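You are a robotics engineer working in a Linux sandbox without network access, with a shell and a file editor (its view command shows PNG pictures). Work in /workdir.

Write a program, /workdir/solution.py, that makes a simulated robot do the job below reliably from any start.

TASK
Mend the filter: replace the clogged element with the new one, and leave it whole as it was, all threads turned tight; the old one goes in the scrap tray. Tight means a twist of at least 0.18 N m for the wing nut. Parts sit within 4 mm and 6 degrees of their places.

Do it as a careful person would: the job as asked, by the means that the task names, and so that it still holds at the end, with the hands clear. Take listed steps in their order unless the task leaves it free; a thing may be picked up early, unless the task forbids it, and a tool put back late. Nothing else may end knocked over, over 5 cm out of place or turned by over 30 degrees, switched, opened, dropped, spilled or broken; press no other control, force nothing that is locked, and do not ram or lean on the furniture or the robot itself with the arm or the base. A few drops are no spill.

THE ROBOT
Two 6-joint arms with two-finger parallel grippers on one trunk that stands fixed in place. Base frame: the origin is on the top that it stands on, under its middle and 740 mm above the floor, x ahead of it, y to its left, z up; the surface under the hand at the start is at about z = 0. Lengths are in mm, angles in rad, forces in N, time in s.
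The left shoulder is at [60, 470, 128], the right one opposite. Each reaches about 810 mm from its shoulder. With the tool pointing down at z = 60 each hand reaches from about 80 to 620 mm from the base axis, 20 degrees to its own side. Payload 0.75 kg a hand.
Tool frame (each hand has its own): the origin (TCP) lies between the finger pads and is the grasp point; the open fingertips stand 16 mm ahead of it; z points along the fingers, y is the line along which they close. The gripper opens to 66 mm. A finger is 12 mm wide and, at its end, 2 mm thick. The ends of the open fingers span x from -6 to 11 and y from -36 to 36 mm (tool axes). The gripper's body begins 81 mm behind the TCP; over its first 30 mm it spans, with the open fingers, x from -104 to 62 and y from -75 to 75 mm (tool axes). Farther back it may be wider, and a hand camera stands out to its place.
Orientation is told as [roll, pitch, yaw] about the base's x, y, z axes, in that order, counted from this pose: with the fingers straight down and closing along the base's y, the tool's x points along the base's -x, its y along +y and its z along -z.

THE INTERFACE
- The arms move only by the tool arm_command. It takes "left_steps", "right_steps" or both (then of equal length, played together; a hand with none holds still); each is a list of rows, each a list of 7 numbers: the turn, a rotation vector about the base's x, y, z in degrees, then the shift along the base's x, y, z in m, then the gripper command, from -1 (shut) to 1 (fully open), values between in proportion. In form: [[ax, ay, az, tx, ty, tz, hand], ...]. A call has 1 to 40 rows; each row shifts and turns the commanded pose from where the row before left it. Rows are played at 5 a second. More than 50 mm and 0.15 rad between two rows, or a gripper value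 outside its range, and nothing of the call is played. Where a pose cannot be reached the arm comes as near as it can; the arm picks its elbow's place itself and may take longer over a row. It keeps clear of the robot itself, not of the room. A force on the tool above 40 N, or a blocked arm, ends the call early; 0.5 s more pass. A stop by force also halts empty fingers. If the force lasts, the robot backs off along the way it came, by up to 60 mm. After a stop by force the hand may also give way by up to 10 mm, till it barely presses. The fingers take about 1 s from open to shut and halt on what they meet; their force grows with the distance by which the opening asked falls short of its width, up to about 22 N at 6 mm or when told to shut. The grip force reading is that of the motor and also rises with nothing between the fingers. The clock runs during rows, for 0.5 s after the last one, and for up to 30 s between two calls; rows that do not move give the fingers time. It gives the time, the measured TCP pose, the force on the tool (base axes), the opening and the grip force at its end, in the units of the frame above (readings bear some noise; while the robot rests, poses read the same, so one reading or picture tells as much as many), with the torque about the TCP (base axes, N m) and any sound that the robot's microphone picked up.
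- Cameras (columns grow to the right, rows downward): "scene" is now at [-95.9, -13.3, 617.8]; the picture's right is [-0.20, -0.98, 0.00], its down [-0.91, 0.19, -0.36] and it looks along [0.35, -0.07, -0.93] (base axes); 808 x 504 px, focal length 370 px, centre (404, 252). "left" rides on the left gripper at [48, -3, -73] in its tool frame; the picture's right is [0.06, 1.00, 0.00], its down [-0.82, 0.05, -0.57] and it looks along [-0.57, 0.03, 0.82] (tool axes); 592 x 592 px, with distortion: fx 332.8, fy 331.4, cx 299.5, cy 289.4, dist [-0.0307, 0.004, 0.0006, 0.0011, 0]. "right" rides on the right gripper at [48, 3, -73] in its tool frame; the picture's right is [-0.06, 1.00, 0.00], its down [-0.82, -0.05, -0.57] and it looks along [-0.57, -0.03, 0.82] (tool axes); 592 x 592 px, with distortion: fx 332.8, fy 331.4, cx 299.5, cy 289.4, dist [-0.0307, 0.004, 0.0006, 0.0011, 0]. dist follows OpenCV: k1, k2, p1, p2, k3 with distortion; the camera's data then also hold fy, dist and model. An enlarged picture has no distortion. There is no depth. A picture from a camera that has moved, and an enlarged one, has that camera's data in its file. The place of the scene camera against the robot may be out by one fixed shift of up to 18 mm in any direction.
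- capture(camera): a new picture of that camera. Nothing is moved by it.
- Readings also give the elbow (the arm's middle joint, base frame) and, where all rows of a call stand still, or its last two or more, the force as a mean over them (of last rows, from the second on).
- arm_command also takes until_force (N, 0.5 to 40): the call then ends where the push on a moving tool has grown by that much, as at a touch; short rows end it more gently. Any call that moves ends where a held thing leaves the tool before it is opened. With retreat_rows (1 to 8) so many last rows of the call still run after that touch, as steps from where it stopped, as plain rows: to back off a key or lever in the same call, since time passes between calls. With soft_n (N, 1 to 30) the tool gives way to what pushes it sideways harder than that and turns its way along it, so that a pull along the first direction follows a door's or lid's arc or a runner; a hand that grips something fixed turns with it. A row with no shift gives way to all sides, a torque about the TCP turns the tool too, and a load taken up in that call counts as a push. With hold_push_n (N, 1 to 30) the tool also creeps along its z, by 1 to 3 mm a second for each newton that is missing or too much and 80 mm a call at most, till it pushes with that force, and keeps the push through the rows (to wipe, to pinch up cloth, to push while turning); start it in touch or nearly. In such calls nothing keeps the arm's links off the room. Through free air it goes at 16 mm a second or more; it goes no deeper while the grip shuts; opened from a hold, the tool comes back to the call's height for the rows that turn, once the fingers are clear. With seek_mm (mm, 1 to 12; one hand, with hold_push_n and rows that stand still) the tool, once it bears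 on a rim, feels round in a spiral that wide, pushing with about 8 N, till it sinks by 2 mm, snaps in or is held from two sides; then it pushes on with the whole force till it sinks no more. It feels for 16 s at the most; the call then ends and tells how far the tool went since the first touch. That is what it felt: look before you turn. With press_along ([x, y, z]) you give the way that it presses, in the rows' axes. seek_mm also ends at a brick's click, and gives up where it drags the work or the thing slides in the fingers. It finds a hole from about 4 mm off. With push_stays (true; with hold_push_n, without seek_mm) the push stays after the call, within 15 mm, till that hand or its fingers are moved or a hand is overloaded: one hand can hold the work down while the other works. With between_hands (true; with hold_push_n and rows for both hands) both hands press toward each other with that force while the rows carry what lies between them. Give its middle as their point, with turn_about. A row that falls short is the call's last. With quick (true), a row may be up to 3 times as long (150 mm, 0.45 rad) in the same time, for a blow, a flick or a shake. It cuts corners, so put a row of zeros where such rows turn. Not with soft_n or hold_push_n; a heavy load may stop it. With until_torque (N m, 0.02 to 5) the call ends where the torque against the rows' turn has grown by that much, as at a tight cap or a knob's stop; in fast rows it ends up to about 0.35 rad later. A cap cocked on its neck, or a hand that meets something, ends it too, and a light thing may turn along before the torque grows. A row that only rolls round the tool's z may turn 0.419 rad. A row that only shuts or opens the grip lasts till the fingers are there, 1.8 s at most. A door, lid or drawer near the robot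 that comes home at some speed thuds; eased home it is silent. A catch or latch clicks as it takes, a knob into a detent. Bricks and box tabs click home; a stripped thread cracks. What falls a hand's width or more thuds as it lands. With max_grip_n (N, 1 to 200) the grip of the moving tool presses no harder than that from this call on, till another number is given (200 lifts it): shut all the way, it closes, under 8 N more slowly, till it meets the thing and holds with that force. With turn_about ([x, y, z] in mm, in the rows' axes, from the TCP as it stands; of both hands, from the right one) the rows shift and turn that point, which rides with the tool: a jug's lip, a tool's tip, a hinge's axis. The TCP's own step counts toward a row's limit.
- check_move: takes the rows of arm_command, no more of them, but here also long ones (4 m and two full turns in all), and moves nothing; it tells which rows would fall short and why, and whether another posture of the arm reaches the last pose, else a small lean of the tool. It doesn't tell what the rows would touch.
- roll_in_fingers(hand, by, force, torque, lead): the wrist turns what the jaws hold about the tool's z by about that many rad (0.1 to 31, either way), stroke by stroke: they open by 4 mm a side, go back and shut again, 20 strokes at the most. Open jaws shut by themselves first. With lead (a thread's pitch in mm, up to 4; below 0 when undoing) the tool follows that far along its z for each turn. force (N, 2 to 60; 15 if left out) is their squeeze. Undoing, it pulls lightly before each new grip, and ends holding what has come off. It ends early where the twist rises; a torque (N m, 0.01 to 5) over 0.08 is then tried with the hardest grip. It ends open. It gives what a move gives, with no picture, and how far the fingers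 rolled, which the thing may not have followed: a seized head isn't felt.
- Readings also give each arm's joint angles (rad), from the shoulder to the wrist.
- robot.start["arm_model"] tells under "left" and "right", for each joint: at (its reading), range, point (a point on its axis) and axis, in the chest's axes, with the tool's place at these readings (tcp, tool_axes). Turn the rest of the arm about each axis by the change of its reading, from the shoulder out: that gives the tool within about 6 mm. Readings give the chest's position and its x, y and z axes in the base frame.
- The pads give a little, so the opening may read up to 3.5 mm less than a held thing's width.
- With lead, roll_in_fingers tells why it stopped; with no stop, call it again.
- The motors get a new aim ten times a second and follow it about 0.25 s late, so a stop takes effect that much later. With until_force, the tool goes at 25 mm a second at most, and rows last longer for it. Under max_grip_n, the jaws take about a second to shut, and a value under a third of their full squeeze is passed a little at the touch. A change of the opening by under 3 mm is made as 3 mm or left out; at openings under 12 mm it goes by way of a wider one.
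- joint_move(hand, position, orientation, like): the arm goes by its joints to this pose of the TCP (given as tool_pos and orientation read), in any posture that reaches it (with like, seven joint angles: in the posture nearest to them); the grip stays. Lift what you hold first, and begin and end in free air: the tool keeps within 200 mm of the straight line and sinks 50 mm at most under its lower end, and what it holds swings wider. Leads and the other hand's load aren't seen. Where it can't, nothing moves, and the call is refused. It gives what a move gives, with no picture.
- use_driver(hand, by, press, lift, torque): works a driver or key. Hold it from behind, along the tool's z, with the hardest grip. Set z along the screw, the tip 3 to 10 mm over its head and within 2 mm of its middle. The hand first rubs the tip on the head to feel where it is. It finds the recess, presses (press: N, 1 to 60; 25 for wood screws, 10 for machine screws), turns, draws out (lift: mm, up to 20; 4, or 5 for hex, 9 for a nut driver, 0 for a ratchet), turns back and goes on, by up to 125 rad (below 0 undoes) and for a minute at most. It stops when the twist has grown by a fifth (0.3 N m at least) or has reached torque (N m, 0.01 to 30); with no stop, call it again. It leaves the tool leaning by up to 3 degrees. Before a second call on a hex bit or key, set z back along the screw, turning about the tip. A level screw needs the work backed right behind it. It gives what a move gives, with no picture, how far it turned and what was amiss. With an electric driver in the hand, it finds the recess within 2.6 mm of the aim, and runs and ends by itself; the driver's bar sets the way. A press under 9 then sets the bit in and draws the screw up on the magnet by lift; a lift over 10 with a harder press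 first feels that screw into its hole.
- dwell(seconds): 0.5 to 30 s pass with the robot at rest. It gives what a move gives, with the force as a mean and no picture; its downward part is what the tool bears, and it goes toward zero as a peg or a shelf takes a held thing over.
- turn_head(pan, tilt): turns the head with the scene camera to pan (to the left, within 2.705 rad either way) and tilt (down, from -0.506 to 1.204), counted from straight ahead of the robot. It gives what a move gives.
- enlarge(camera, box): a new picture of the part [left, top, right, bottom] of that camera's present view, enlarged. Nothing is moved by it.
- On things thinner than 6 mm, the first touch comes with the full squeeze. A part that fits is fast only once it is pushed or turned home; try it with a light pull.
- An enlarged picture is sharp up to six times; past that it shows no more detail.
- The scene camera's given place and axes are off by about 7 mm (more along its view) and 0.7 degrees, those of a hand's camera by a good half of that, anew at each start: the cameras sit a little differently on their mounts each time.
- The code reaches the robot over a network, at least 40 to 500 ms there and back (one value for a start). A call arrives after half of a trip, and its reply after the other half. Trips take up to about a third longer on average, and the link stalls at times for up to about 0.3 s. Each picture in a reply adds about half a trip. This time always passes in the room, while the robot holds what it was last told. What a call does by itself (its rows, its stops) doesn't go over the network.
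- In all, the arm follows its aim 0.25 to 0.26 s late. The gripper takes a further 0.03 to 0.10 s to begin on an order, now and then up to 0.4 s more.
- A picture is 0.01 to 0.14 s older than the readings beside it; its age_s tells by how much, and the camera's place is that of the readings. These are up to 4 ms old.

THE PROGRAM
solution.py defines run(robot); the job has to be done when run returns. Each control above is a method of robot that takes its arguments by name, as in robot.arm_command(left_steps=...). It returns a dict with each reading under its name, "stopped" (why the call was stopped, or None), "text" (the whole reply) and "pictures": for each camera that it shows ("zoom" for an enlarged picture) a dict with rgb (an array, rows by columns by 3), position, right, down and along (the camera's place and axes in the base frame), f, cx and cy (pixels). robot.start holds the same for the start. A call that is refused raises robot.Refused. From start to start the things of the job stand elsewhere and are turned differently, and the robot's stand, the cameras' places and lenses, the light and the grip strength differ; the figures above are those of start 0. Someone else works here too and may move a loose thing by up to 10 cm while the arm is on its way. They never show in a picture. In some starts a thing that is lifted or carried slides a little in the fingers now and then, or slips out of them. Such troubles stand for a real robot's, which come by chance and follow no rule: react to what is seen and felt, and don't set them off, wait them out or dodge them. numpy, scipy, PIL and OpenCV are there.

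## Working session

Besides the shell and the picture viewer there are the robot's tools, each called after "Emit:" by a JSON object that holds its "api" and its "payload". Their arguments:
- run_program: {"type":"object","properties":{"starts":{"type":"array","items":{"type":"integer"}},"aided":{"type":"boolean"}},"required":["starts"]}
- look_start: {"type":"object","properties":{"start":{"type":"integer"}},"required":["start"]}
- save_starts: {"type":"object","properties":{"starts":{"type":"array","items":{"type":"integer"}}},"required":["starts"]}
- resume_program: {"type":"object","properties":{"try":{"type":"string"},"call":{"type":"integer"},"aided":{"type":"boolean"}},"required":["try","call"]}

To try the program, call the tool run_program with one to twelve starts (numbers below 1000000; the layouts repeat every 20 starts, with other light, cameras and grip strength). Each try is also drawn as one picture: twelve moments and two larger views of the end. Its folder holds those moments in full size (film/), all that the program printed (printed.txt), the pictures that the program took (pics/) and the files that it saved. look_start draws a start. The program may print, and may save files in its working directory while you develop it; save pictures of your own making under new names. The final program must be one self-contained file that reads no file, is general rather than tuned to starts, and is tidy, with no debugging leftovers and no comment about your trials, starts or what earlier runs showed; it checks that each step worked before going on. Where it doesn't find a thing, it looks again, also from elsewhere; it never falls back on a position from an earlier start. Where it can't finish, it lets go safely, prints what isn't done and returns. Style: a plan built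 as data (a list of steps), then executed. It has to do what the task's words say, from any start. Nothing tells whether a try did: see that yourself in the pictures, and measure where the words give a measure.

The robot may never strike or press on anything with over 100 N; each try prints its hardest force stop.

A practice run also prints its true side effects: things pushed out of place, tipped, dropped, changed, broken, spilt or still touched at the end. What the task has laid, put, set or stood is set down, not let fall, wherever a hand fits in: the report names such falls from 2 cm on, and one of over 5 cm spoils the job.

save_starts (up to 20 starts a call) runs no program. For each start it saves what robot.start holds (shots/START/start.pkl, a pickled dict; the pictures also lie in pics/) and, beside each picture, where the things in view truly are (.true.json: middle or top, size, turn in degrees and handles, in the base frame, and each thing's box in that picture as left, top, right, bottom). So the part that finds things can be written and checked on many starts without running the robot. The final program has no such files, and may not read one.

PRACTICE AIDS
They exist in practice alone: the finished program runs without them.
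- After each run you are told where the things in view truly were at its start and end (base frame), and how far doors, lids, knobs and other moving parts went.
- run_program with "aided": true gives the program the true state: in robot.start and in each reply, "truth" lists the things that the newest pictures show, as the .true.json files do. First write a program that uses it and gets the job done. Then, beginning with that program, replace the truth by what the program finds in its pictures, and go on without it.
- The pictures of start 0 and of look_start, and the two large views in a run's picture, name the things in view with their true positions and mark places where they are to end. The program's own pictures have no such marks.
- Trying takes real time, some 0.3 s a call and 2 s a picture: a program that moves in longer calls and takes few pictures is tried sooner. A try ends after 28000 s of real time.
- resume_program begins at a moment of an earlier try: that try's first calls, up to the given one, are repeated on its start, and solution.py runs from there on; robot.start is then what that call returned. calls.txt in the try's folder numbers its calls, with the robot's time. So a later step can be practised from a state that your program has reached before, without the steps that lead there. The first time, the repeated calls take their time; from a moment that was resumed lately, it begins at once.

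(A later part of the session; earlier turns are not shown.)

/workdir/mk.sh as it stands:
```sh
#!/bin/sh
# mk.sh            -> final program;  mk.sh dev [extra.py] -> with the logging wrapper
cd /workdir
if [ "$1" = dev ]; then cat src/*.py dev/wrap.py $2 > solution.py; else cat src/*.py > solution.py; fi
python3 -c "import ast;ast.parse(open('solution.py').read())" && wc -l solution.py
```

Emit:
{"api": "run_program", "payload": {"starts": [99,120,121,122,123,124,125,126,127,128,129,130], "aided": true}}

```text
start 99: the program ran to its end; ended at 1474 s after 1042 calls; force stops 0; side effects: none; picture: runs/033_start99/film.png
truly, at the start (base frame, mm): new element middle [154.0, -323.0, 33.0], turned -74.0 degrees; filter cover middle [200.0, 0.0, 110.0], turned -90.0 degrees; wing nut middle [200.0, 0.0, 156.0], turned -90.0 degrees; scrap tray top [200.0, 270.0, 4.0], turned -90.0 degrees; diesel filter leaflet middle [455.0, -123.0, 133.0], turned -90.0 degrees; scrap tray middle [200.0, 270.0, 15.0], turned -90.0 degrees; fuel filter box middle [520.0, -455.0, 45.0], turned -93.0 degrees
truly, at the end (base frame, mm): new element middle [154.0, -323.0, 33.0], turned -74.0 degrees; hold-down spring middle [200.0, 0.0, 114.0], turned -90.0 degrees; filter cover middle [542.0, 339.0, 40.0], turned -136.0 degrees; wing nut middle [45.0, 68.0, 12.0], turned -145.0 degrees; clogged element middle [200.0, 0.0, 73.0], turned -90.0 degrees; scrap tray top [200.0, 270.0, 4.0], turned -90.0 degrees; scrap tray middle [200.0, 270.0, 15.0], turned -90.0 degrees; spray can middle [510.0, 560.0, 100.0], turned -90.0 degrees; fuel filter box middle [520.0, -455.0, 45.0], turned -93.0 degrees
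[143] ! DROP wing nut from [  6.4  84.8 109.8]
[145]   the wing nut has slipped out of the fingers
[167] ! DROP cover from [292.3 -66.1 199.9]
[169]   the cover has slipped out of the fingers
[238]   the cover is not to be seen
[306]   the cover is not to be seen
[371]   the cover is not to be seen
[439]   the cover is not to be seen
[507]   the cover is not to be seen
[574]   the cover is not to be seen
[639]   the cover is not to be seen
[706]   the cover is not to be seen
[774]   the cover is not to be seen
[841]   the cover is not to be seen
[908]   the cover is not to be seen
[974]   the cover is not to be seen
[1041]   the cover is not to be seen
[1041] Not done: take the cover off; take the spring off; put the clogged element in the scrap tray; fit the new element; put the spring back; put the cover back; put the wing nut on; tighten the wing nut; take the hands clear
[1042] END calls 1042 sim 1474.0 real 1171 cpu 110

start 120: the program ran to its end; ended at 1142 s after 614 calls; force stops 4, the hardest at 46 N; side effects: none; picture: runs/033_start120/film.png
truly, at the start (base frame, mm): new element middle [42.0, -318.0, 33.0], turned 135.0 degrees; filter cover middle [150.0, -100.0, 110.0], turned -90.0 degrees; wing nut middle [150.0, -100.0, 156.0], turned -90.0 degrees; scrap tray top [150.0, 170.0, 4.0], turned -90.0 degrees; spray can middle [460.0, 460.0, 100.0], turned -90.0 degrees; fuel filter box middle [470.0, -555.0, 45.0], turned -93.0 degrees; diesel filter leaflet middle [363.0, -208.0, 133.0], turned -81.0 degrees; fuel filter box middle [460.0, -650.0, 45.0], turned -85.0 degrees
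truly, at the end (base frame, mm): filter cover middle [149.0, -99.0, 110.0], turned -91.0 degrees; wing nut middle [-122.0, -403.0, 9.0], turned 168.0 degrees; clogged element middle [149.0, 164.0, 37.0], turned -92.0 degrees; spray can middle [460.0, 460.0, 100.0], turned -90.0 degrees; diesel filter leaflet middle [363.0, -208.0, 133.0], turned -81.0 degrees; fuel filter box middle [470.0, -555.0, 45.0], turned -93.0 degrees; scrap tray middle [150.0, 170.0, 15.0], turned -90.0 degrees; fuel filter box middle [460.0, -650.0, 45.0], turned -85.0 degrees
[157] ! DROP wing nut from [ -31.5 -236.3  209.7]
[159]   the wing nut has slipped out of the fingers
[190] ! DROP cover from [ 105.1 -341.3  209.1]
[192]   the cover has slipped out of the fingers
[358]   the hand met something on its way
[359]   the hand met something on its way
[360]   the hand met something on its way
[360] ! way_out cover [360.9 157.8  39. ] ('left', array([417.1, 142.8,  23.9]), 14, -15) [-72.4  19.4   0. ]
[361]   the hand met something on its way
[361] ! way_out cover [360.9 157.8  39. ] ('left', array([323.3, 213.2,  19.2]), 42, 45) [ 53. -53.   0.]
[532]   the hand met something on its way
[533]   the hand met something on its way
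[534]   the hand met something on its way
[534] ! way_out wing nut [-128.3 -370.3    9.2] ('right', array([-129.4, -403.9,   22. ]), 28, -165) [-19.4  72.4   0. ]
[535]   the hand met something on its way
[535] ! way_out wing nut [-128.3 -370.3    9.2] ('right', array([-150.1, -337.6,   19.2]), 42, -165) [ 19.4 -72.4   0. ]
[565]   the hand met something on its way
[566]   the hand met something on its way
[567]   the hand met something on its way
[567] ! way_out wing nut [-126.6 -375.9    9.2] ('right', array([-157.8, -394. ,   23.9]), 14, -150) [65.  37.5  0. ]
[568]   the hand met something on its way
[568] ! way_out wing nut [-126.6 -375.9    9.2] ('right', array([-148.2, -397.5,   25.1]), 14, 45) [53. 53.  0.]
[569]   the hand met something on its way
[569] ! way_out wing nut [-126.6 -375.9    9.2] ('right', array([-132.6, -398.3,   24.3]), 28, -105) [19.4 72.4  0. ]
[573]   the hand met something on its way
[573] ! way_out wing nut [-137.8 -372.3    9.2] ('right', array([-150.5, -324.8,   19.2]), 42, 105) [ 19.4 -72.4   0. ]
[609]   the hand met something on its way
[610]   the hand met something on its way
[611]   the hand met something on its way
[611] ! way_out wing nut [-132.2 -393.2    9.2] ('right', array([ -93.9, -380.6,   19.2]), 42, 90) [-75.   0.   0.]
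[612]   the hand met something on its way
[612] Not done: put the wing nut on; tighten the wing nut; take the hands clear
[614] END calls 614 sim 1141.3 real 877 cpu 90

start 121: the program ran to its end; ended at 900 s after 577 calls; force stops 0; side effects: none; picture: runs/033_start121/film.png
truly, at the start (base frame, mm): new element middle [141.0, -156.0, 33.0], turned 17.0 degrees; filter cover middle [150.0, 0.0, 110.0], turned -90.0 degrees; wing nut middle [150.0, 0.0, 156.0], turned -90.0 degrees; scrap tray top [150.0, 270.0, 4.0], turned -90.0 degrees; diesel filter leaflet middle [385.0, -85.0, 133.0], turned -89.0 degrees; scrap tray middle [150.0, 270.0, 15.0], turned -90.0 degrees
truly, at the end (base frame, mm): filter cover middle [150.0, -1.0, 110.0], turned -86.0 degrees; wing nut middle [150.0, 0.0, 156.0], turned 62.0 degrees; clogged element middle [152.0, 272.0, 37.0], turned -90.0 degrees; scrap tray top [150.0, 270.0, 4.0], turned -90.0 degrees; scrap tray middle [150.0, 270.0, 15.0], turned -90.0 degrees; spray can middle [460.0, 560.0, 100.0], turned -90.0 degrees; fuel filter box middle [470.0, -455.0, 45.0], turned -93.0 degrees; fuel filter box middle [460.0, -550.0, 45.0], turned -85.0 degrees
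[150] ! DROP wing nut from [  19.6 -126.1  126.2]
[152]   the wing nut has slipped out of the fingers
[176] ! DROP cover from [ 19.9 159.1 130.1]
[178]   the cover has slipped out of the fingers
[572] ! twist_home True M 0.62 friction 0.11
[577] Done: the filter is mended.
[577] END calls 577 sim 900.0 real 707 cpu 35

start 122: the program ran to its end; ended at 1076 s after 622 calls; force stops 0; side effects: none; picture: runs/033_start122/film.png
truly, at the start (base frame, mm): new element middle [194.0, -181.0, 33.0], turned -36.0 degrees; filter cover middle [250.0, 100.0, 110.0], turned -90.0 degrees; wing nut middle [250.0, 100.0, 156.0], turned -90.0 degrees; scrap tray top [250.0, 370.0, 4.0], turned -90.0 degrees; scrap tray middle [250.0, 370.0, 15.0], turned -90.0 degrees; diesel filter leaflet middle [452.0, 42.0, 133.0], turned -80.0 degrees; fuel filter box middle [560.0, -450.0, 45.0], turned -85.0 degrees; fuel filter box middle [570.0, -355.0, 45.0], turned -93.0 degrees
truly, at the end (base frame, mm): filter cover middle [251.0, 99.0, 110.0], turned 0.0 degrees; wing nut middle [250.0, 100.0, 156.0], turned -72.0 degrees; clogged element middle [258.0, 372.0, 37.0], turned -59.0 degrees; scrap tray top [255.0, 371.0, 4.0], turned -88.0 degrees; scrap tray middle [255.0, 371.0, 15.0], turned -88.0 degrees
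[142] ! DROP wing nut from [110.1 115.5 180.7]
[144]   the wing nut has slipped out of the fingers
[171] ! DROP cover from [  0.1 222.8 201.6]
[173]   the cover has slipped out of the fingers
[617] ! twist_home True M 0.51 friction 0.10
[622] Done: the filter is mended.
[622] END calls 622 sim 1075.3 real 809 cpu 37

start 123: the program ran to its end; ended at 2575 s after 1886 calls; force stops 1, the hardest at 41 N; side effects: none; picture: runs/033_start123/film.png
truly, at the start (base frame, mm): new element middle [151.0, -200.0, 33.0], turned -95.0 degrees; filter cover middle [150.0, 0.0, 110.0], turned -90.0 degrees; wing nut middle [150.0, 0.0, 156.0], turned -90.0 degrees; scrap tray top [150.0, 270.0, 4.0], turned -90.0 degrees; diesel filter leaflet middle [374.0, 65.0, 133.0], turned -80.0 degrees; scrap tray middle [150.0, 270.0, 15.0], turned -90.0 degrees
truly, at the end (base frame, mm): filter cover middle [150.0, 0.0, 110.0], turned 13.0 degrees; wing nut middle [189.0, 289.0, 12.0], turned -67.0 degrees; clogged element middle [146.0, 267.0, 37.0], turned -81.0 degrees; scrap tray middle [150.0, 270.0, 15.0], turned -90.0 degrees; spray can middle [460.0, 560.0, 100.0], turned -90.0 degrees; fuel filter box middle [474.0, -463.0, 45.0], turned -90.0 degrees; fuel filter box middle [460.0, -550.0, 45.0], turned -85.0 degrees
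[144] ! DROP wing nut from [141.5 177.3 159.5]
[146]   the wing nut has slipped out of the fingers
[187] ! DROP cover from [  97.4 -293.7  123.1]
[189]   the cover has slipped out of the fingers
[359]   the hand met something on its way
[361]   the cover has slipped out of the fingers
[479]   the wing nut lies otherwise than thought
[479] ! way_out wing nut [180.9 228.6  16. ] None None
[479]   the wing nut is out of reach
[598]   the wing nut is not where it was
[710] ! way_out wing nut [189.  229.4  11.7] ('left', array([191.5, 190.9,  29. ]), 0, 0) [ 0. 75.  0.]
[843]   the fingers do not get down beside the wing nut
[856]   the wing nut is not where it was
[971]   the wing nut is not to be seen
[1085]   the wing nut is not to be seen
[1198]   the wing nut is not to be seen
[1312]   the wing nut is not to be seen
[1424]   the wing nut is not to be seen
[1536]   the wing nut is not to be seen
[1649]   the wing nut is not to be seen
[1772]   the wing nut is not where it was
[1885]   the wing nut is not to be seen
[1885] Not done: put the wing nut on; tighten the wing nut; take the hands clear
[1886] END calls 1886 sim 2574.8 real 2683 cpu 724

start 124: the program ran to its end; ended at 1530 s after 924 calls; force stops 0; side effects: none; picture: runs/033_start124/film.png
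truly, at the start (base frame, mm): new element middle [105.0, -48.0, 33.0], turned 96.0 degrees; filter cover middle [250.0, 0.0, 110.0], turned -90.0 degrees; wing nut middle [250.0, 0.0, 156.0], turned -90.0 degrees; scrap tray top [250.0, 270.0, 4.0], turned -90.0 degrees; scrap tray middle [250.0, 270.0, 15.0], turned -90.0 degrees; fuel filter box middle [570.0, -455.0, 45.0], turned -93.0 degrees; fuel filter box middle [560.0, -550.0, 45.0], turned -85.0 degrees; spray can middle [560.0, 560.0, 100.0], turned -90.0 degrees
truly, at the end (base frame, mm): new element middle [250.0, 1.0, 73.0], turned 83.0 degrees; hold-down spring middle [250.0, -1.0, 114.0], turned -85.0 degrees; filter cover middle [250.0, 0.0, 110.0], turned -37.0 degrees; wing nut middle [250.0, 0.0, 156.0], turned 78.0 degrees; clogged element middle [255.0, 265.0, 37.0], turned -58.0 degrees; scrap tray top [257.0, 264.0, 4.0], turned -87.0 degrees; scrap tray middle [257.0, 264.0, 15.0], turned -87.0 degrees
[167] ! DROP wing nut from [164.5 163.1 162.2]
[169]   the wing nut has slipped out of the fingers
[191]   the cover has slipped out of the fingers
[209]   the cover has slipped out of the fingers
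[234] ! DROP cover from [ 57.2  29.6 136.6]
[236]   the cover has slipped out of the fingers
[412]   the cover lies otherwise than thought
[432]   the cover has slipped out of the fingers
[512]   the cover lies otherwise than thought
[515]   the cover lies otherwise than thought
[529]   the hand met something on its way
[555]   the cover has slipped out of the fingers
[581]   the fingers did not shut on the cover
[693]   the wing nut is not where it was
[699] ! way_out wing nut [177.9 307.4   7.7] ('left', array([177.9, 273.9,  25.1]), 14, 90) [ 0. 75.  0.]
[719]   the hand met something on its way
[919] ! twist_home True M 0.49 friction 0.10
[924] Done: the filter is mended.
[924] END calls 924 sim 1530.3 real 1132 cpu 72

start 125: the program ran to its end; ended at 843 s after 590 calls; force stops 0; side effects: none; picture: runs/033_start125/film.png
truly, at the start (base frame, mm): new element middle [166.0, -89.0, 33.0], turned -88.0 degrees; filter cover middle [250.0, 0.0, 110.0], turned -90.0 degrees; wing nut middle [250.0, 0.0, 156.0], turned -90.0 degrees; scrap tray top [250.0, 270.0, 4.0], turned -90.0 degrees; scrap tray middle [250.0, 270.0, 15.0], turned -90.0 degrees; diesel filter leaflet middle [415.0, -36.0, 133.0], turned -88.0 degrees; fuel filter box middle [570.0, -455.0, 45.0], turned -93.0 degrees; fuel filter box middle [560.0, -550.0, 45.0], turned -85.0 degrees
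truly, at the end (base frame, mm): filter cover middle [250.0, 0.0, 110.0], turned -73.0 degrees; wing nut middle [250.0, 0.0, 156.0], turned 59.0 degrees; clogged element middle [250.0, 267.0, 37.0], turned -61.0 degrees; scrap tray top [250.0, 270.0, 4.0], turned -90.0 degrees; scrap tray middle [250.0, 270.0, 15.0], turned -90.0 degrees
[155] ! DROP wing nut from [ 240.5 -223.9  137.3]
[157]   the wing nut has slipped out of the fingers
[179] ! DROP cover from [153.5  55.8 106.5]
[181]   the cover has slipped out of the fingers
[308]   the spring is not where it was
[585] ! twist_home True M 0.63 friction 0.12
[590] Done: the filter is mended.
[590] END calls 590 sim 843.0 real 694 cpu 37

start 126: the program ran to its end; ended at 946 s after 626 calls; force stops 0; side effects: none; picture: runs/033_start126/film.png
truly, at the start (base frame, mm): new element middle [357.0, -138.0, 33.0], turned 122.0 degrees; filter cover middle [250.0, 50.0, 110.0], turned -90.0 degrees; wing nut middle [250.0, 50.0, 156.0], turned -90.0 degrees; scrap tray top [250.0, 320.0, 4.0], turned -90.0 degrees; scrap tray middle [250.0, 320.0, 15.0], turned -90.0 degrees; diesel filter leaflet middle [514.0, 73.0, 133.0], turned -89.0 degrees; fuel filter box middle [560.0, -500.0, 45.0], turned -85.0 degrees; fuel filter box middle [570.0, -405.0, 45.0], turned -93.0 degrees
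truly, at the end (base frame, mm): filter cover middle [250.0, 50.0, 110.0], turned -134.0 degrees; wing nut middle [250.0, 50.0, 156.0], turned -88.0 degrees; clogged element middle [250.0, 319.0, 37.0], turned -60.0 degrees; scrap tray top [250.0, 320.0, 4.0], turned -90.0 degrees; scrap tray middle [250.0, 320.0, 15.0], turned -90.0 degrees
[132] ! DROP wing nut from [ 86.5 177.7 162.4]
[134]   the wing nut has slipped out of the fingers
[159] ! DROP cover from [  1.  272.3 141.2]
[161]   the cover has slipped out of the fingers
[225]   the new element is not where it was
[313] ! way_out cover [-76.2 101.3  39. ] ('left', array([-120.4,   49.8,   19.2]), 42, 150) [37.5 65.   0. ]
[358]   the cover has slipped out of the fingers
[369]   the cover lies otherwise than thought
[371]   the cover lies otherwise than thought
[621] ! twist_home True M 0.54 friction 0.12
[626] Done: the filter is mended.
[626] END calls 626 sim 946.3 real 743 cpu 43

start 127: the program ran to its end; ended at 925 s after 620 calls; force stops 0; side effects: none; picture: runs/033_start127/film.png
truly, at the start (base frame, mm): new element middle [81.0, -256.0, 33.0], turned 36.0 degrees; filter cover middle [200.0, 0.0, 110.0], turned -90.0 degrees; wing nut middle [200.0, 0.0, 156.0], turned -90.0 degrees; scrap tray top [200.0, 270.0, 4.0], turned -90.0 degrees; diesel filter leaflet middle [390.0, -93.0, 133.0], turned -79.0 degrees; scrap tray middle [200.0, 270.0, 15.0], turned -90.0 degrees
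truly, at the end (base frame, mm): filter cover middle [200.0, 0.0, 110.0], turned -175.0 degrees; wing nut middle [200.0, 0.0, 156.0], turned -87.0 degrees; clogged element middle [203.0, 272.0, 37.0], turned -79.0 degrees; scrap tray top [200.0, 270.0, 4.0], turned -90.0 degrees; scrap tray middle [200.0, 270.0, 15.0], turned -90.0 degrees; spray can middle [510.0, 560.0, 100.0], turned -90.0 degrees; fuel filter box middle [520.0, -455.0, 45.0], turned -93.0 degrees
[152] ! DROP wing nut from [ 73.4 138.3 148.5]
[154]   the wing nut has slipped out of the fingers
[176] ! DROP cover from [140.4 154.8 121.5]
[178]   the cover has slipped out of the fingers
[615] ! twist_home True M 0.52 friction 0.13
[620] Done: the filter is mended.
[620] END calls 620 sim 924.5 real 744 cpu 37

start 128: the program ran to its end; ended at 833 s after 543 calls; force stops 0; side effects: none; picture: runs/033_start128/film.png
truly, at the start (base frame, mm): new element middle [324.0, -44.0, 33.0], turned 72.0 degrees; filter cover middle [300.0, 100.0, 110.0], turned -90.0 degrees; wing nut middle [300.0, 100.0, 156.0], turned -90.0 degrees; scrap tray top [300.0, 370.0, 4.0], turned -90.0 degrees; scrap tray middle [300.0, 370.0, 15.0], turned -90.0 degrees; fuel filter box middle [610.0, -450.0, 45.0], turned -85.0 degrees; fuel filter box middle [620.0, -355.0, 45.0], turned -93.0 degrees; diesel filter leaflet middle [536.0, 14.0, 133.0], turned -98.0 degrees
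truly, at the end (base frame, mm): filter cover middle [301.0, 100.0, 110.0], turned -88.0 degrees; wing nut middle [300.0, 100.0, 156.0], turned -86.0 degrees; clogged element middle [298.0, 368.0, 37.0], turned -42.0 degrees; scrap tray top [300.0, 370.0, 4.0], turned -90.0 degrees; scrap tray middle [300.0, 370.0, 15.0], turned -90.0 degrees
[145] ! DROP wing nut from [118.9 182.5 155.3]
[147]   the wing nut has slipped out of the fingers
[168] ! DROP cover from [156.6 137.5 184.3]
[170]   the cover has slipped out of the fingers
[345] ! way_out wing nut [100.7 292.   10.8] ('left', array([126.5, 295.7,  22. ]), 28, -60) [-65.  -37.5   0. ]
[538] ! twist_home True M 0.51 friction 0.10
[543] Done: the filter is mended.
[543] END calls 543 sim 832.8 real 661 cpu 34

start 129: the program ran to its end; ended at 1908 s after 1186 calls; force stops 0; side effects: df cover on the floor; picture: runs/033_start129/film.png
truly, at the start (base frame, mm): new element middle [343.0, -67.0, 33.0], turned 56.0 degrees; filter cover middle [250.0, 0.0, 110.0], turned -90.0 degrees; wing nut middle [250.0, 0.0, 156.0], turned -90.0 degrees; scrap tray top [250.0, 270.0, 4.0], turned -90.0 degrees; diesel filter leaflet middle [500.0, -21.0, 133.0], turned -89.0 degrees; scrap tray middle [250.0, 270.0, 15.0], turned -90.0 degrees
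truly, at the end (base frame, mm): new element middle [343.0, -67.0, 33.0], turned 56.0 degrees; hold-down spring middle [250.0, 0.0, 114.0], turned -90.0 degrees; wing nut middle [65.0, 31.0, 12.0], turned 158.0 degrees; clogged element middle [250.0, 0.0, 73.0], turned -90.0 degrees; scrap tray top [250.0, 270.0, 4.0], turned -90.0 degrees; scrap tray middle [250.0, 270.0, 15.0], turned -90.0 degrees
[145] ! DROP wing nut from [191.8  66.3 182.5]
[147]   the wing nut has slipped out of the fingers
[169] ! DROP cover from [-24.4 293.3 136.6]
[171]   the cover has slipped out of the fingers
[250]   the cover is not to be seen
[328]   the cover is not to be seen
[405]   the cover is not to be seen
[486]   the cover is not to be seen
[564]   the cover is not to be seen
[641]   the cover is not to be seen
[719]   the cover is not to be seen
[796]   the cover is not to be seen
[874]   the cover is not to be seen
[950]   the cover is not to be seen
[1030]   the cover is not to be seen
[1106]   the cover is not to be seen
[1185]   the cover is not to be seen
[1185] Not done: take the cover off; take the spring off; put the clogged element in the scrap tray; fit the new element; put the spring back; put the cover back; put the wing nut on; tighten the wing nut; take the hands clear
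[1186] END calls 1186 sim 1908.1 real 1476 cpu 214

start 130: the program ran to its end; ended at 880 s after 589 calls; force stops 0; side effects: none; picture: runs/033_start130/film.png
truly, at the start (base frame, mm): new element middle [274.0, -215.0, 33.0], turned 24.0 degrees; filter cover middle [250.0, -50.0, 110.0], turned -90.0 degrees; wing nut middle [250.0, -50.0, 156.0], turned -90.0 degrees; scrap tray top [250.0, 220.0, 4.0], turned -90.0 degrees; diesel filter leaflet middle [464.0, 16.0, 133.0], turned -86.0 degrees; scrap tray middle [250.0, 220.0, 15.0], turned -90.0 degrees
truly, at the end (base frame, mm): new element middle [251.0, -50.0, 73.0], turned 25.0 degrees; filter cover middle [250.0, -50.0, 110.0], turned -50.0 degrees; wing nut middle [250.0, -50.0, 156.0], turned -120.0 degrees; clogged element middle [254.0, 217.0, 37.0], turned -74.0 degrees; scrap tray top [250.0, 220.0, 4.0], turned -90.0 degrees; scrap tray middle [250.0, 220.0, 15.0], turned -90.0 degrees; spray can middle [560.0, 510.0, 100.0], turned -90.0 degrees
[137] ! DROP wing nut from [184.  -57.4 147.6]
[139]   the wing nut has slipped out of the fingers
[211] ! DROP cover from [ 188.7 -313.8  117.3]
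[213]   the cover has slipped out of the fingers
[584] ! twist_home True M 0.54 friction 0.11
[589] Done: the filter is mended.
[589] END calls 589 sim 879.5 real 749 cpu 64
```

```bash
cd /workdir && sh mk.sh && wc -l solution.py && python3 -c "import ast;ast.parse(open('solution.py').read())" && diff <(cat dev/final_v1.py) solution.py | wc -l && sed -n 1,420p solution.py
```

```text
1822 solution.py
1822 solution.py
143
import copy
from collections import namedtuple
from contextlib import suppress
from dataclasses import dataclass, field, replace
from functools import cached_property, lru_cache, partial

import cv2
import numpy as np
from scipy.ndimage import gaussian_filter1d, maximum_filter1d
from scipy.spatial import ConvexHull
from scipy.spatial.transform import Rotation

UP = np.array([0.0, 0.0, 1.0])
LEVEL = np.array([1.0, 1.0, 0.0])
FINGERS_DOWN = np.diag([-1.0, 1.0, -1.0])


# ---------------------------------------------------------------- geometry

def rot(vector):
    return Rotation.from_rotvec(vector).as_matrix()


def rotvec(matrix):
    return Rotation.from_matrix(matrix).as_rotvec()


def unit(vector):
    return np.asarray(vector, float) / np.linalg.norm(vector)


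def apart(a, b):
    """The distance between places as seen from above."""
    return np.linalg.norm(np.subtract(a, b)[..., :2], axis=-1)


def wrap(angle, period=2 * np.pi):
    return (angle + period / 2) % period - period / 2


def swing(a, b):
    """The smallest turn that lays direction a on direction b."""
    axis = np.cross(a, b)
    size = np.linalg.norm(axis)
    return rot(axis / size * np.arctan2(size, np.dot(a, b))) if size > 1e-9 else np.eye(3)


class Pose:
    """A rigid frame: axes R (as columns) and origin p."""

    def __init__(self, R=np.eye(3), p=(0, 0, 0)):
        self.R, self.p = np.array(R, float), np.array(p, float)

    def __matmul__(self, other):
        return Pose(self.R @ other.R, self.R @ other.p + self.p)

    def __call__(self, points):
        return np.asarray(points, float) @ self.R.T + self.p

    @property
    def inv(self):
        return Pose(self.R.T, -self.R.T @ self.p)

    @property
    def z(self):
        return self.R[:, 2]

    @property
    def tilt(self):
        return np.degrees(np.arccos(np.clip(self.R[2, 2], -1, 1)))

    @property
    def yaw(self):
        return np.arctan2(-self.R[0, 1], self.R[1, 1])

    def shifted(self, shift):
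        return Pose(self.R, self.p + shift)

    def turned(self, turn, about):
        return Pose(turn @ self.R, turn @ (self.p - about) + about)


def standing(place, yaw=0.0):
    return Pose(rot(UP * yaw), place)


# ---------------------------------------------------------------- shapes (mm; each stands on its own origin)

@dataclass(eq=False)
class Solid:
    """The convex hull of some points, in one colour.

    weight tells how far its outline is trusted; a round face with facing 1 or -1 shows only from above or below.
    """
    points: np.ndarray
    colour: str = ""
    weight: float = 1.0
    facing: int = 0

    @cached_property
    def planes(self):
        return np.unique(ConvexHull(self.points, qhull_options="QJ").equations.round(3), axis=0)

    def distance(self, points):
        """How far points are outside of it, at the least."""
        return (points @ self.planes[:, :3].T + self.planes[:, 3]).max(axis=-1)


def room_among(solids, points):
    return np.min([solid.distance(points) for solid in solids], axis=0)


def lathe(*profile, sides=48, at=(0, 0)):
    angles = np.arange(sides) * 2 * np.pi / sides
    return np.array([[at[0] + r * np.cos(a), at[1] + r * np.sin(a), z] for r, z in profile for a in angles])


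def block(xs, ys, zs):
    return np.array([[x, y, z] for x in xs for y in ys for z in zs], float)


def base_shape():
    solids = [Solid(block((-54.4, 54.4), (-74, 74), (0, PLATE_TOP)), "dark")]
    solids += [Solid(lathe((5.3, 10.5), sides=6, at=(x, y)), "light", 2) for x in (-43.4, 43.4) for y in (-63, 63)]
    for side in (-1, 1):
        port = Pose([[1, 0, 0], [0, 0, side], [0, -side, 0]], (0, 0, 53.7))
        solids += [Solid(port(lathe((4.8, 63), (4.8, 81.8), sides=24)), "yellow", 2),
                   Solid(port(lathe((8.5, 56), (8.5, 63), sides=6)), "yellow", 0),
                   Solid(block((-13.2, 13.2), (38 * side, 54.3 * side), (6, 65.9)), "light", 0.3)]
    return solids + [Solid(lathe((40.5, 30), (40.5, 75)), "light", 0), Solid(lathe((38, 77)), "dark", 0.3),
                     Solid(lathe((BOWL_RADIUS, 77), (BOWL_RADIUS, BOWL_RIM)), "light", 0.1)]


def stud_shape(foot):
    return [Solid(lathe((5, foot), (4.5, STUD_TOP), sides=16), "stud", 0)] if foot < STUD_TOP else []


def bores(radius, height, colour="bore", weight=1.0):
    return [Solid(lathe((radius, z), sides=24), colour, weight, facing) for z, facing in ((0, -1), (height, 1))]


def nut_shape():
    wing = ((6.2, 1.4), (6.2, 10.3), (13.1, 22.3), (20.1, 22.8), (22.1, 20.1), (19.6, 8.3))
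    wings = [Solid(np.array([[x, side * y, z] for x in (-2.1, 2.1) for y, z in wing]), "brass") for side in (-1, 1)]
    return wings + [Solid(lathe((8.6, 0), (9.2, 0.6), (9.2, 11.2), (8.6, 11.8)), "brass")] + bores(4.3, 11.8, weight=0.5)


def cover_shape():
    return [Solid(lathe((39, 0), (39, 45.8), (31, 49), (17, 52)), "paint"), Solid(lathe((16.5, 52), (16.5, 67)), "paint"),
            Solid(lathe((5.6, 68), sides=24), "black", 2, facing=1)]


def spring_shape(coil_weight=0):
    lower, upper = lathe((14, 0), (14, 1.2)), lathe((14, 14.8), (14, 16))
    return [Solid(lower, "steel"), Solid(upper, "steel"), Solid(lathe((12.2, 1.5), (12.2, 14.5)), "coil", coil_weight),
            Solid(lower, "steel", facing=-1), Solid(upper, "steel", facing=1)] + bores(6.2, 16)


def element_shape(wall, cap, bore):
    return [Solid(lathe((27.5, 0), (27.5, 66)), wall), Solid(lathe((27.5, 0), (27.5, 1)), cap, facing=-1),
            Solid(lathe((27.5, 65), (27.5, 66)), cap, facing=1)] + bores(6.8, 66, bore)


def finger_shape(opening):
    """The two fingers, in the tool's frame."""
    return [Solid(np.vstack([block((-2.5, 7.5), side * (opening / 2 + np.array([0, 2])), [16]),
                             block((-25.5, 15), side * (opening / 2 + np.array([8.4, 23])), [-25])]), "black")
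            for side in (-1, 1)]


def placed(solids, pose, weight=1.0):
    return [replace(solid, points=pose(solid.points), weight=solid.weight * weight) for solid in solids]


def all_points(solids):
    return np.vstack([solid.points for solid in solids])


STUD_TOP, BOWL_RIM, BOWL_RADIUS, PLATE_TOP, TRAY_FLOOR = 158.0, 82.5, 32.5, 6.6, 4.0
BASE = base_shape()
TRAY = [Solid(np.vstack([block((-66, 66), (-71, 71), [0]), block((-70, 70), (-75, 75), [30])]), "red")]
TRAY_WALLS = [block(xs, ys, (0, 30)) for side in (-1, 1)
              for xs, ys in (((63 * side, 70 * side), (-75, 75)), ((-70, 70), (68 * side, 75 * side)))]
FILTER_ENVELOPES = [BASE[0].points, block((-14, 14), (-82, 82), (0, 66)), lathe((41, 0), (41, 77), sides=12),
                    lathe((15, 0), (15, STUD_TOP), sides=8)]
LEAFLET = [Solid(np.vstack([block((-96, -94), (-210, 210), [0]), block((54, 56), (-210, 210), [259])]), "paper")]
LEAFLET_FRAME = np.vstack([LEAFLET[0].points, block([96], (-210, 210), [0])])
BEHIND_LEAFLET = Solid(np.vstack([LEAFLET[0].points, block([700], (-210, 210), (0, 259))]))
MAST = np.vstack([lathe((42, 0), sides=8), lathe((42, 570), sides=8, at=(-110, 0))])
MAST_FOOT = [Solid(lathe((62, 0), (62, 15), sides=16), "light")]
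ARM_FOOT = lathe((90, 0), (90, 200), sides=12)

# ---------------------------------------------------------------- pictures

TABLE_GREEN = np.array([80.0, 117.0, 91.0])
PLAIN_COLOURS = ("cream", "steel", "brown")
FAIR_SHARE, GOOD_SHARE, SURE_SHARE = 0.45, 0.55, 0.72


def ramp(value, low, high):
    return np.clip((value - low) / (high - low), 0, 1)


def shade(rgb, colour):
    """How much white-balanced pixels look like a colour, from 0 to 1."""
    r, g, b = np.moveaxis(rgb + 5.0, -1, 0)
    top = np.maximum(np.maximum(r, g), b)
    greyness = np.minimum(np.minimum(r, g), b) / top
    if colour == "green":
        return ramp(g / r, 1.12, 1.32) * ramp(g / b, 1.0, 1.14) * ramp(g, 18, 34)
    if colour == "blue":
        return ramp(b / r, 1.2, 1.55) * ramp(b / g, 0.95, 1.15) * ramp(b, 20, 40)
    if colour in ("yellow", "cream"):
        return ramp(g / b, 1.4, 1.8) * ramp(r / g, 0.85, 1.0) * ramp(r / g, 2.1, 1.7) * ramp(r, 25, 50)
    if colour == "brass":
        return ramp(g / b, 1.2, 1.55) * ramp(r / g, 0.76, 0.9) * ramp(r / g, 2.1, 1.7) * ramp(r, 8, 16)
    if colour == "bore":
        return ramp(top, 110, 55)
    if colour == "brown":
        return ramp(r / g, 1.02, 1.12) * ramp(r / g, 1.8, 1.5) * ramp(g / b, 2.1, 1.7) * ramp(r, 14, 26) * ramp(r, 150, 110)
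    if colour == "grime":
        return ramp(r / g, 0.97, 1.1) * ramp(r - 1.25 * g, 42, 14) * ramp(g / b, 3.0, 2.3) * ramp(top, 150, 110)
    if colour == "red":
        return ramp(r / g, 1.7, 2.3) * ramp(g / b, 1.7, 1.3) * ramp(r, 30, 60)
    if colour == "light":
        return ramp(greyness, 0.7, 0.84) * ramp(top, 65, 115)
    if colour == "paper":
        return ramp(greyness, 0.68, 0.8) * ramp(top, 128, 162)
    if colour == "steel":
        return ramp(greyness, 0.72, 0.85) * ramp(top, 45, 75)
    if colour == "coil":
        return ramp(greyness, 0.72, 0.85)
    if colour == "dark":
        return ramp(top, 120, 85) * (1 - shade(rgb, "green")) * (1 - shade(rgb, "blue")) * (1 - shade(rgb, "yellow"))
    if colour == "black":
        return ramp(top, 55, 32)
    if colour == "paint":
        return np.maximum(ramp(b / r, 1.1, 1.45) * ramp(b / g, 0.95, 1.12) * ramp(b, 14, 28), 0.3 * shade(rgb, "light"))
    raise ValueError(colour)


def white_balance(rgb, last_gains):
    """Gains that give the table its usual green; the last ones if too little of it shows."""
    pixels = cv2.blur(rgb, (5, 5))[::4, ::4].reshape(-1, 3).astype(float)
    r, g, b = pixels.T
    table = pixels[(g > 1.18 * r) & (g > 1.03 * b) & (g > 45)]
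    if len(table) < 0.04 * len(pixels):
        return np.array(last_gains)
    lit = table[table[:, 1] >= np.percentile(table[:, 1], 30)]
    return TABLE_GREEN / np.median(lit, axis=0)


class View:
    """A picture with its camera."""

    def __init__(self, picture, gains=(1.0, 1.0, 1.0)):
        rgb = np.asarray(picture["rgb"])
        self.f = picture["f"]
        self.centre = np.array([picture["cx"], picture["cy"]]) - 0.5
        if picture.get("dist") is not None:
            lens = np.array([[self.f, 0, self.centre[0]], [0, picture["fy"], self.centre[1]], [0, 0, 1]])
            ideal = lens.copy()
            ideal[1, 1] = self.f
            rgb = cv2.undistort(rgb, lens, np.array(picture["dist"], float), None, ideal)
        self.gains = white_balance(rgb, gains)
        self.rgb = (cv2.GaussianBlur(rgb.astype(np.float32), (0, 0), 0.7) * self.gains).astype(np.float32)
        self.size = np.array(rgb.shape[1::-1])
        axes = np.array([picture["right"], picture["down"], picture["along"]]).T
        self.camera = Pose(Rotation.from_matrix(axes).as_matrix(), picture["position"])

    def taken_from(self, camera):
        view = copy.copy(self)
        view.camera = camera
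        return view

    def project(self, points):
        local = self.camera.inv(points)
        return self.centre + self.f * local[..., :2] / np.maximum(local[..., 2:], 5.0)

    def rays(self, pixels):
        flat = (np.asarray(pixels, float) - self.centre) / self.f
        return np.concatenate([flat, np.ones_like(flat[..., :1])], axis=-1) @ self.camera.R.T

    def at_height(self, pixels, z):
        rays = self.rays(pixels)
        return self.camera.p + rays * (z - self.camera.p[2]) / rays[..., 2:]

    def shows(self, pixels, margin=0):
        return np.all((pixels >= margin) & (pixels <= self.size - 1 - margin), axis=-1)

    def sample(self, pixels):
        pixels = pixels.astype(np.float32)
        return cv2.remap(self.rgb, pixels[..., 0], pixels[..., 1], cv2.INTER_LINEAR, borderMode=cv2.BORDER_REPLICATE)


# ---------------------------------------------------------------- fitting shapes to pictures

def paint(view, bodies):
    """Draws bodies, given as (solids, pose), far to near. Returns the picture of solid numbers and the outlines."""
    drawn = []
    for number, (solids, pose) in enumerate(bodies):
        for solid in solids:
            world = pose(solid.points)
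            a, b, c = world[:3]
            if view.camera.inv(world)[:, 2].min() < 8 or solid.facing * np.cross(b - a, c - b) @ (view.camera.p - a) < 0:
                continue
            pixels = view.project(world)
            hull = cv2.convexHull(pixels.astype(np.float32), returnPoints=False)[:, 0]
            drawn.append((number, solid, hull, pixels[hull]))
    labels = np.full(view.size[::-1], -1, np.int32)
    for label, (_, _, _, outline) in enumerate(drawn):
        cv2.fillConvexPoly(labels, np.round(np.clip(outline, -8000, 8000) * 8).astype(np.int32), label, shift=3)
    return labels, drawn


def outline_points(view, bodies, own, spacing=3.0):
    """Points on the visible colour borders of body number own: places on it, outward normals, colours."""
    labels, drawn = paint(view, bodies)
    colours = np.array([solid.colour for _, solid, _, _ in drawn] + [""])
    found = []
    for label, (number, solid, hull, outline) in enumerate(drawn):
        if number != own or not solid.weight:
            continue
        sides = np.roll(outline, -1, axis=0) - outline
        lengths = np.linalg.norm(sides, axis=1) + 1e-9
        ends = np.cumsum(lengths)
        marks = np.arange(spacing / 2, ends[-1], max(spacing, ends[-1] / 250))
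        side = np.searchsorted(ends, marks)
        share = (1 - (ends[side] - marks) / lengths[side])[:, None]
        places = solid.points[hull[side]] * (1 - share) + solid.points[np.roll(hull, -1)[side]] * share
        normals = sides[side, ::-1] * [1, -1] / lengths[side, None]
        pixels = view.project(bodies[own][1](places))
        keep = view.shows(pixels, 6)
        places, normals, pixels = places[keep], normals[keep], pixels[keep]
        inner, outer = (labels[tuple(np.round(pixels + k * normals).astype(int).T[::-1])] for k in (-1.5, 3.5))
        keep = (inner == label) & (outer < label) & (colours[outer] != solid.colour)
        if keep.any():
            found.append((solid, places[keep], normals[keep]))
    return found


def find_borders(view, pixels, normals, colour, reach):
    """Along each normal, the offset in pixels at which the colour ends, and how clearly it does."""
    steps = np.arange(-reach - 4, reach + 5)
    profile = view.sample(pixels[:, None] + steps[:, None] * normals[:, None])
    member = shade(profile, colour)
    middle = np.arange(4, len(steps) - 4)
    drop = sum(member[:, middle - k] - member[:, middle + k] for k in (1, 2, 3)) / 3
    change = np.linalg.norm(profile[:, middle - 1] - profile[:, middle + 1], axis=2)
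    if reach <= 6 and colour in PLAIN_COLOURS:
        contrast = change / (np.linalg.norm(profile[:, middle - 1], axis=2) + 30)
        drop = np.maximum(drop, 0.6 * member[:, middle - 2] * ramp(contrast, 0.03, 0.2))
    change /= change.max(axis=1, keepdims=True) + 1e-6
    best = np.argmax(drop * (0.7 + 0.3 * change) - 0.25 * (steps[middle] / reach) ** 2, axis=1)
    rows = np.arange(len(pixels))
    window = profile[rows[:, None], best[:, None] + np.arange(1, 8)]
    contrast = window[:, 0] - window[:, -1]
    inside = np.einsum("nkc,nc->nk", window - window[:, -1:], contrast) / (np.sum(contrast ** 2, 1)[:, None] + 1e-6)
    return steps[middle][best] + np.clip(inside.sum(axis=1) - 3.5, -2, 2), drop[rows, best]


def fit(view, bodies, own, slack, pivot=(0, 0, 0), reaches=(18, 13, 9, 6, 4, 3, 3)):
    """Moves body number own onto its borders in the picture.

    slack: how far it may be off, as (shift x, y, z in mm, turn x, y, z in degrees) about the pivot on it.
    Returns its pose and the share of its outline that the picture bears out.
    """
    bodies = list(bodies)
    solids, first = bodies[own]
    pose, share = first, 0.0
    stiffness = 1 / (np.array(slack, float) * np.repeat([1, np.pi / 180], 3)) ** 2
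    for reach in reaches:
        bodies[own] = (solids, pose)
        groups = outline_points(view, bodies, own)
        if sum(len(places) for _, places, _ in groups) < 12:
            return pose, 0.0
        columns = []
        for solid, places, normals in groups:
            pixels = view.project(pose(places))
            offset, clear = find_borders(view, pixels, normals, solid.colour, reach)
            columns.append((places, normals, pixels + offset[:, None] * normals,
                            ramp(clear, 0.2, 0.5), np.full(len(places), solid.weight)))
        places, normals, targets, clear, weight = map(np.concatenate, zip(*columns))
        for _ in range(4):
            world, centre = pose(places), pose(pivot)
            local = view.camera.inv(world)
            miss = np.sum((targets - view.project(world)) * normals, axis=1)
            pull = np.column_stack([normals, -np.sum(normals * local[:, :2], axis=1) / local[:, 2]])
            pull = (pull * view.f / local[:, 2:]) @ view.camera.R.T
            jacobian = np.hstack([pull, np.cross(world - centre, pull)])
            trust = 0.3 * weight * clear / (1 + (miss / (reach / 4)) ** 2) / max(1.0, reach / 4) ** 2
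            moved = np.r_[centre - first(pivot), rotvec(pose.R @ first.R.T)]
            step = np.linalg.solve((jacobian.T * trust) @ jacobian + np.diag(stiffness),
                                   (jacobian.T * trust) @ miss - stiffness * moved)
            pose = pose.turned(rot(step[3:]), centre).shifted(step[:3])
        share = np.sum(weight * clear * (np.abs(miss) < 1.5)) / np.sum(weight)
    return pose, share


def sweep(view, bodies, own, radius):
    """Slides a body's outline over the picture. Returns the best shift in pixels and its score from 0 to 1."""
    groups = outline_points(view, bodies, own, spacing=6.0)
    if not groups:
        return np.zeros(2), 0.0
    scale, span = 2, int(radius / 2) + 1
    small = cv2.GaussianBlur(cv2.resize(view.rgb, None, fx=1 / scale, fy=1 / scale, interpolation=cv2.INTER_AREA), (0, 0), 0.6)
    border, maps = span + 3, {}
    score, total = np.zeros((2 * span + 1, 2 * span + 1), np.float32), 0.0
    for solid, places, normals in groups:
        if solid.colour not in maps:
            maps[solid.colour] = np.pad(cv2.GaussianBlur(shade(small, solid.colour), (0, 0), 1.0), border)
        pixels = view.project(bodies[own][1](places)) / scale
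        for sign in (1, -1):
            for u, v in np.round(pixels - sign * 2 * normals).astype(int) + border:
                score += sign * solid.weight * maps[solid.colour][v - span:v + span + 1, u - span:u + span + 1]
        total += solid.weight * len(places)
    v, u = np.unravel_index(np.argmax(score), score.shape)
    return scale * np.array([u - span, v - span], float), score[v, u] / total
```

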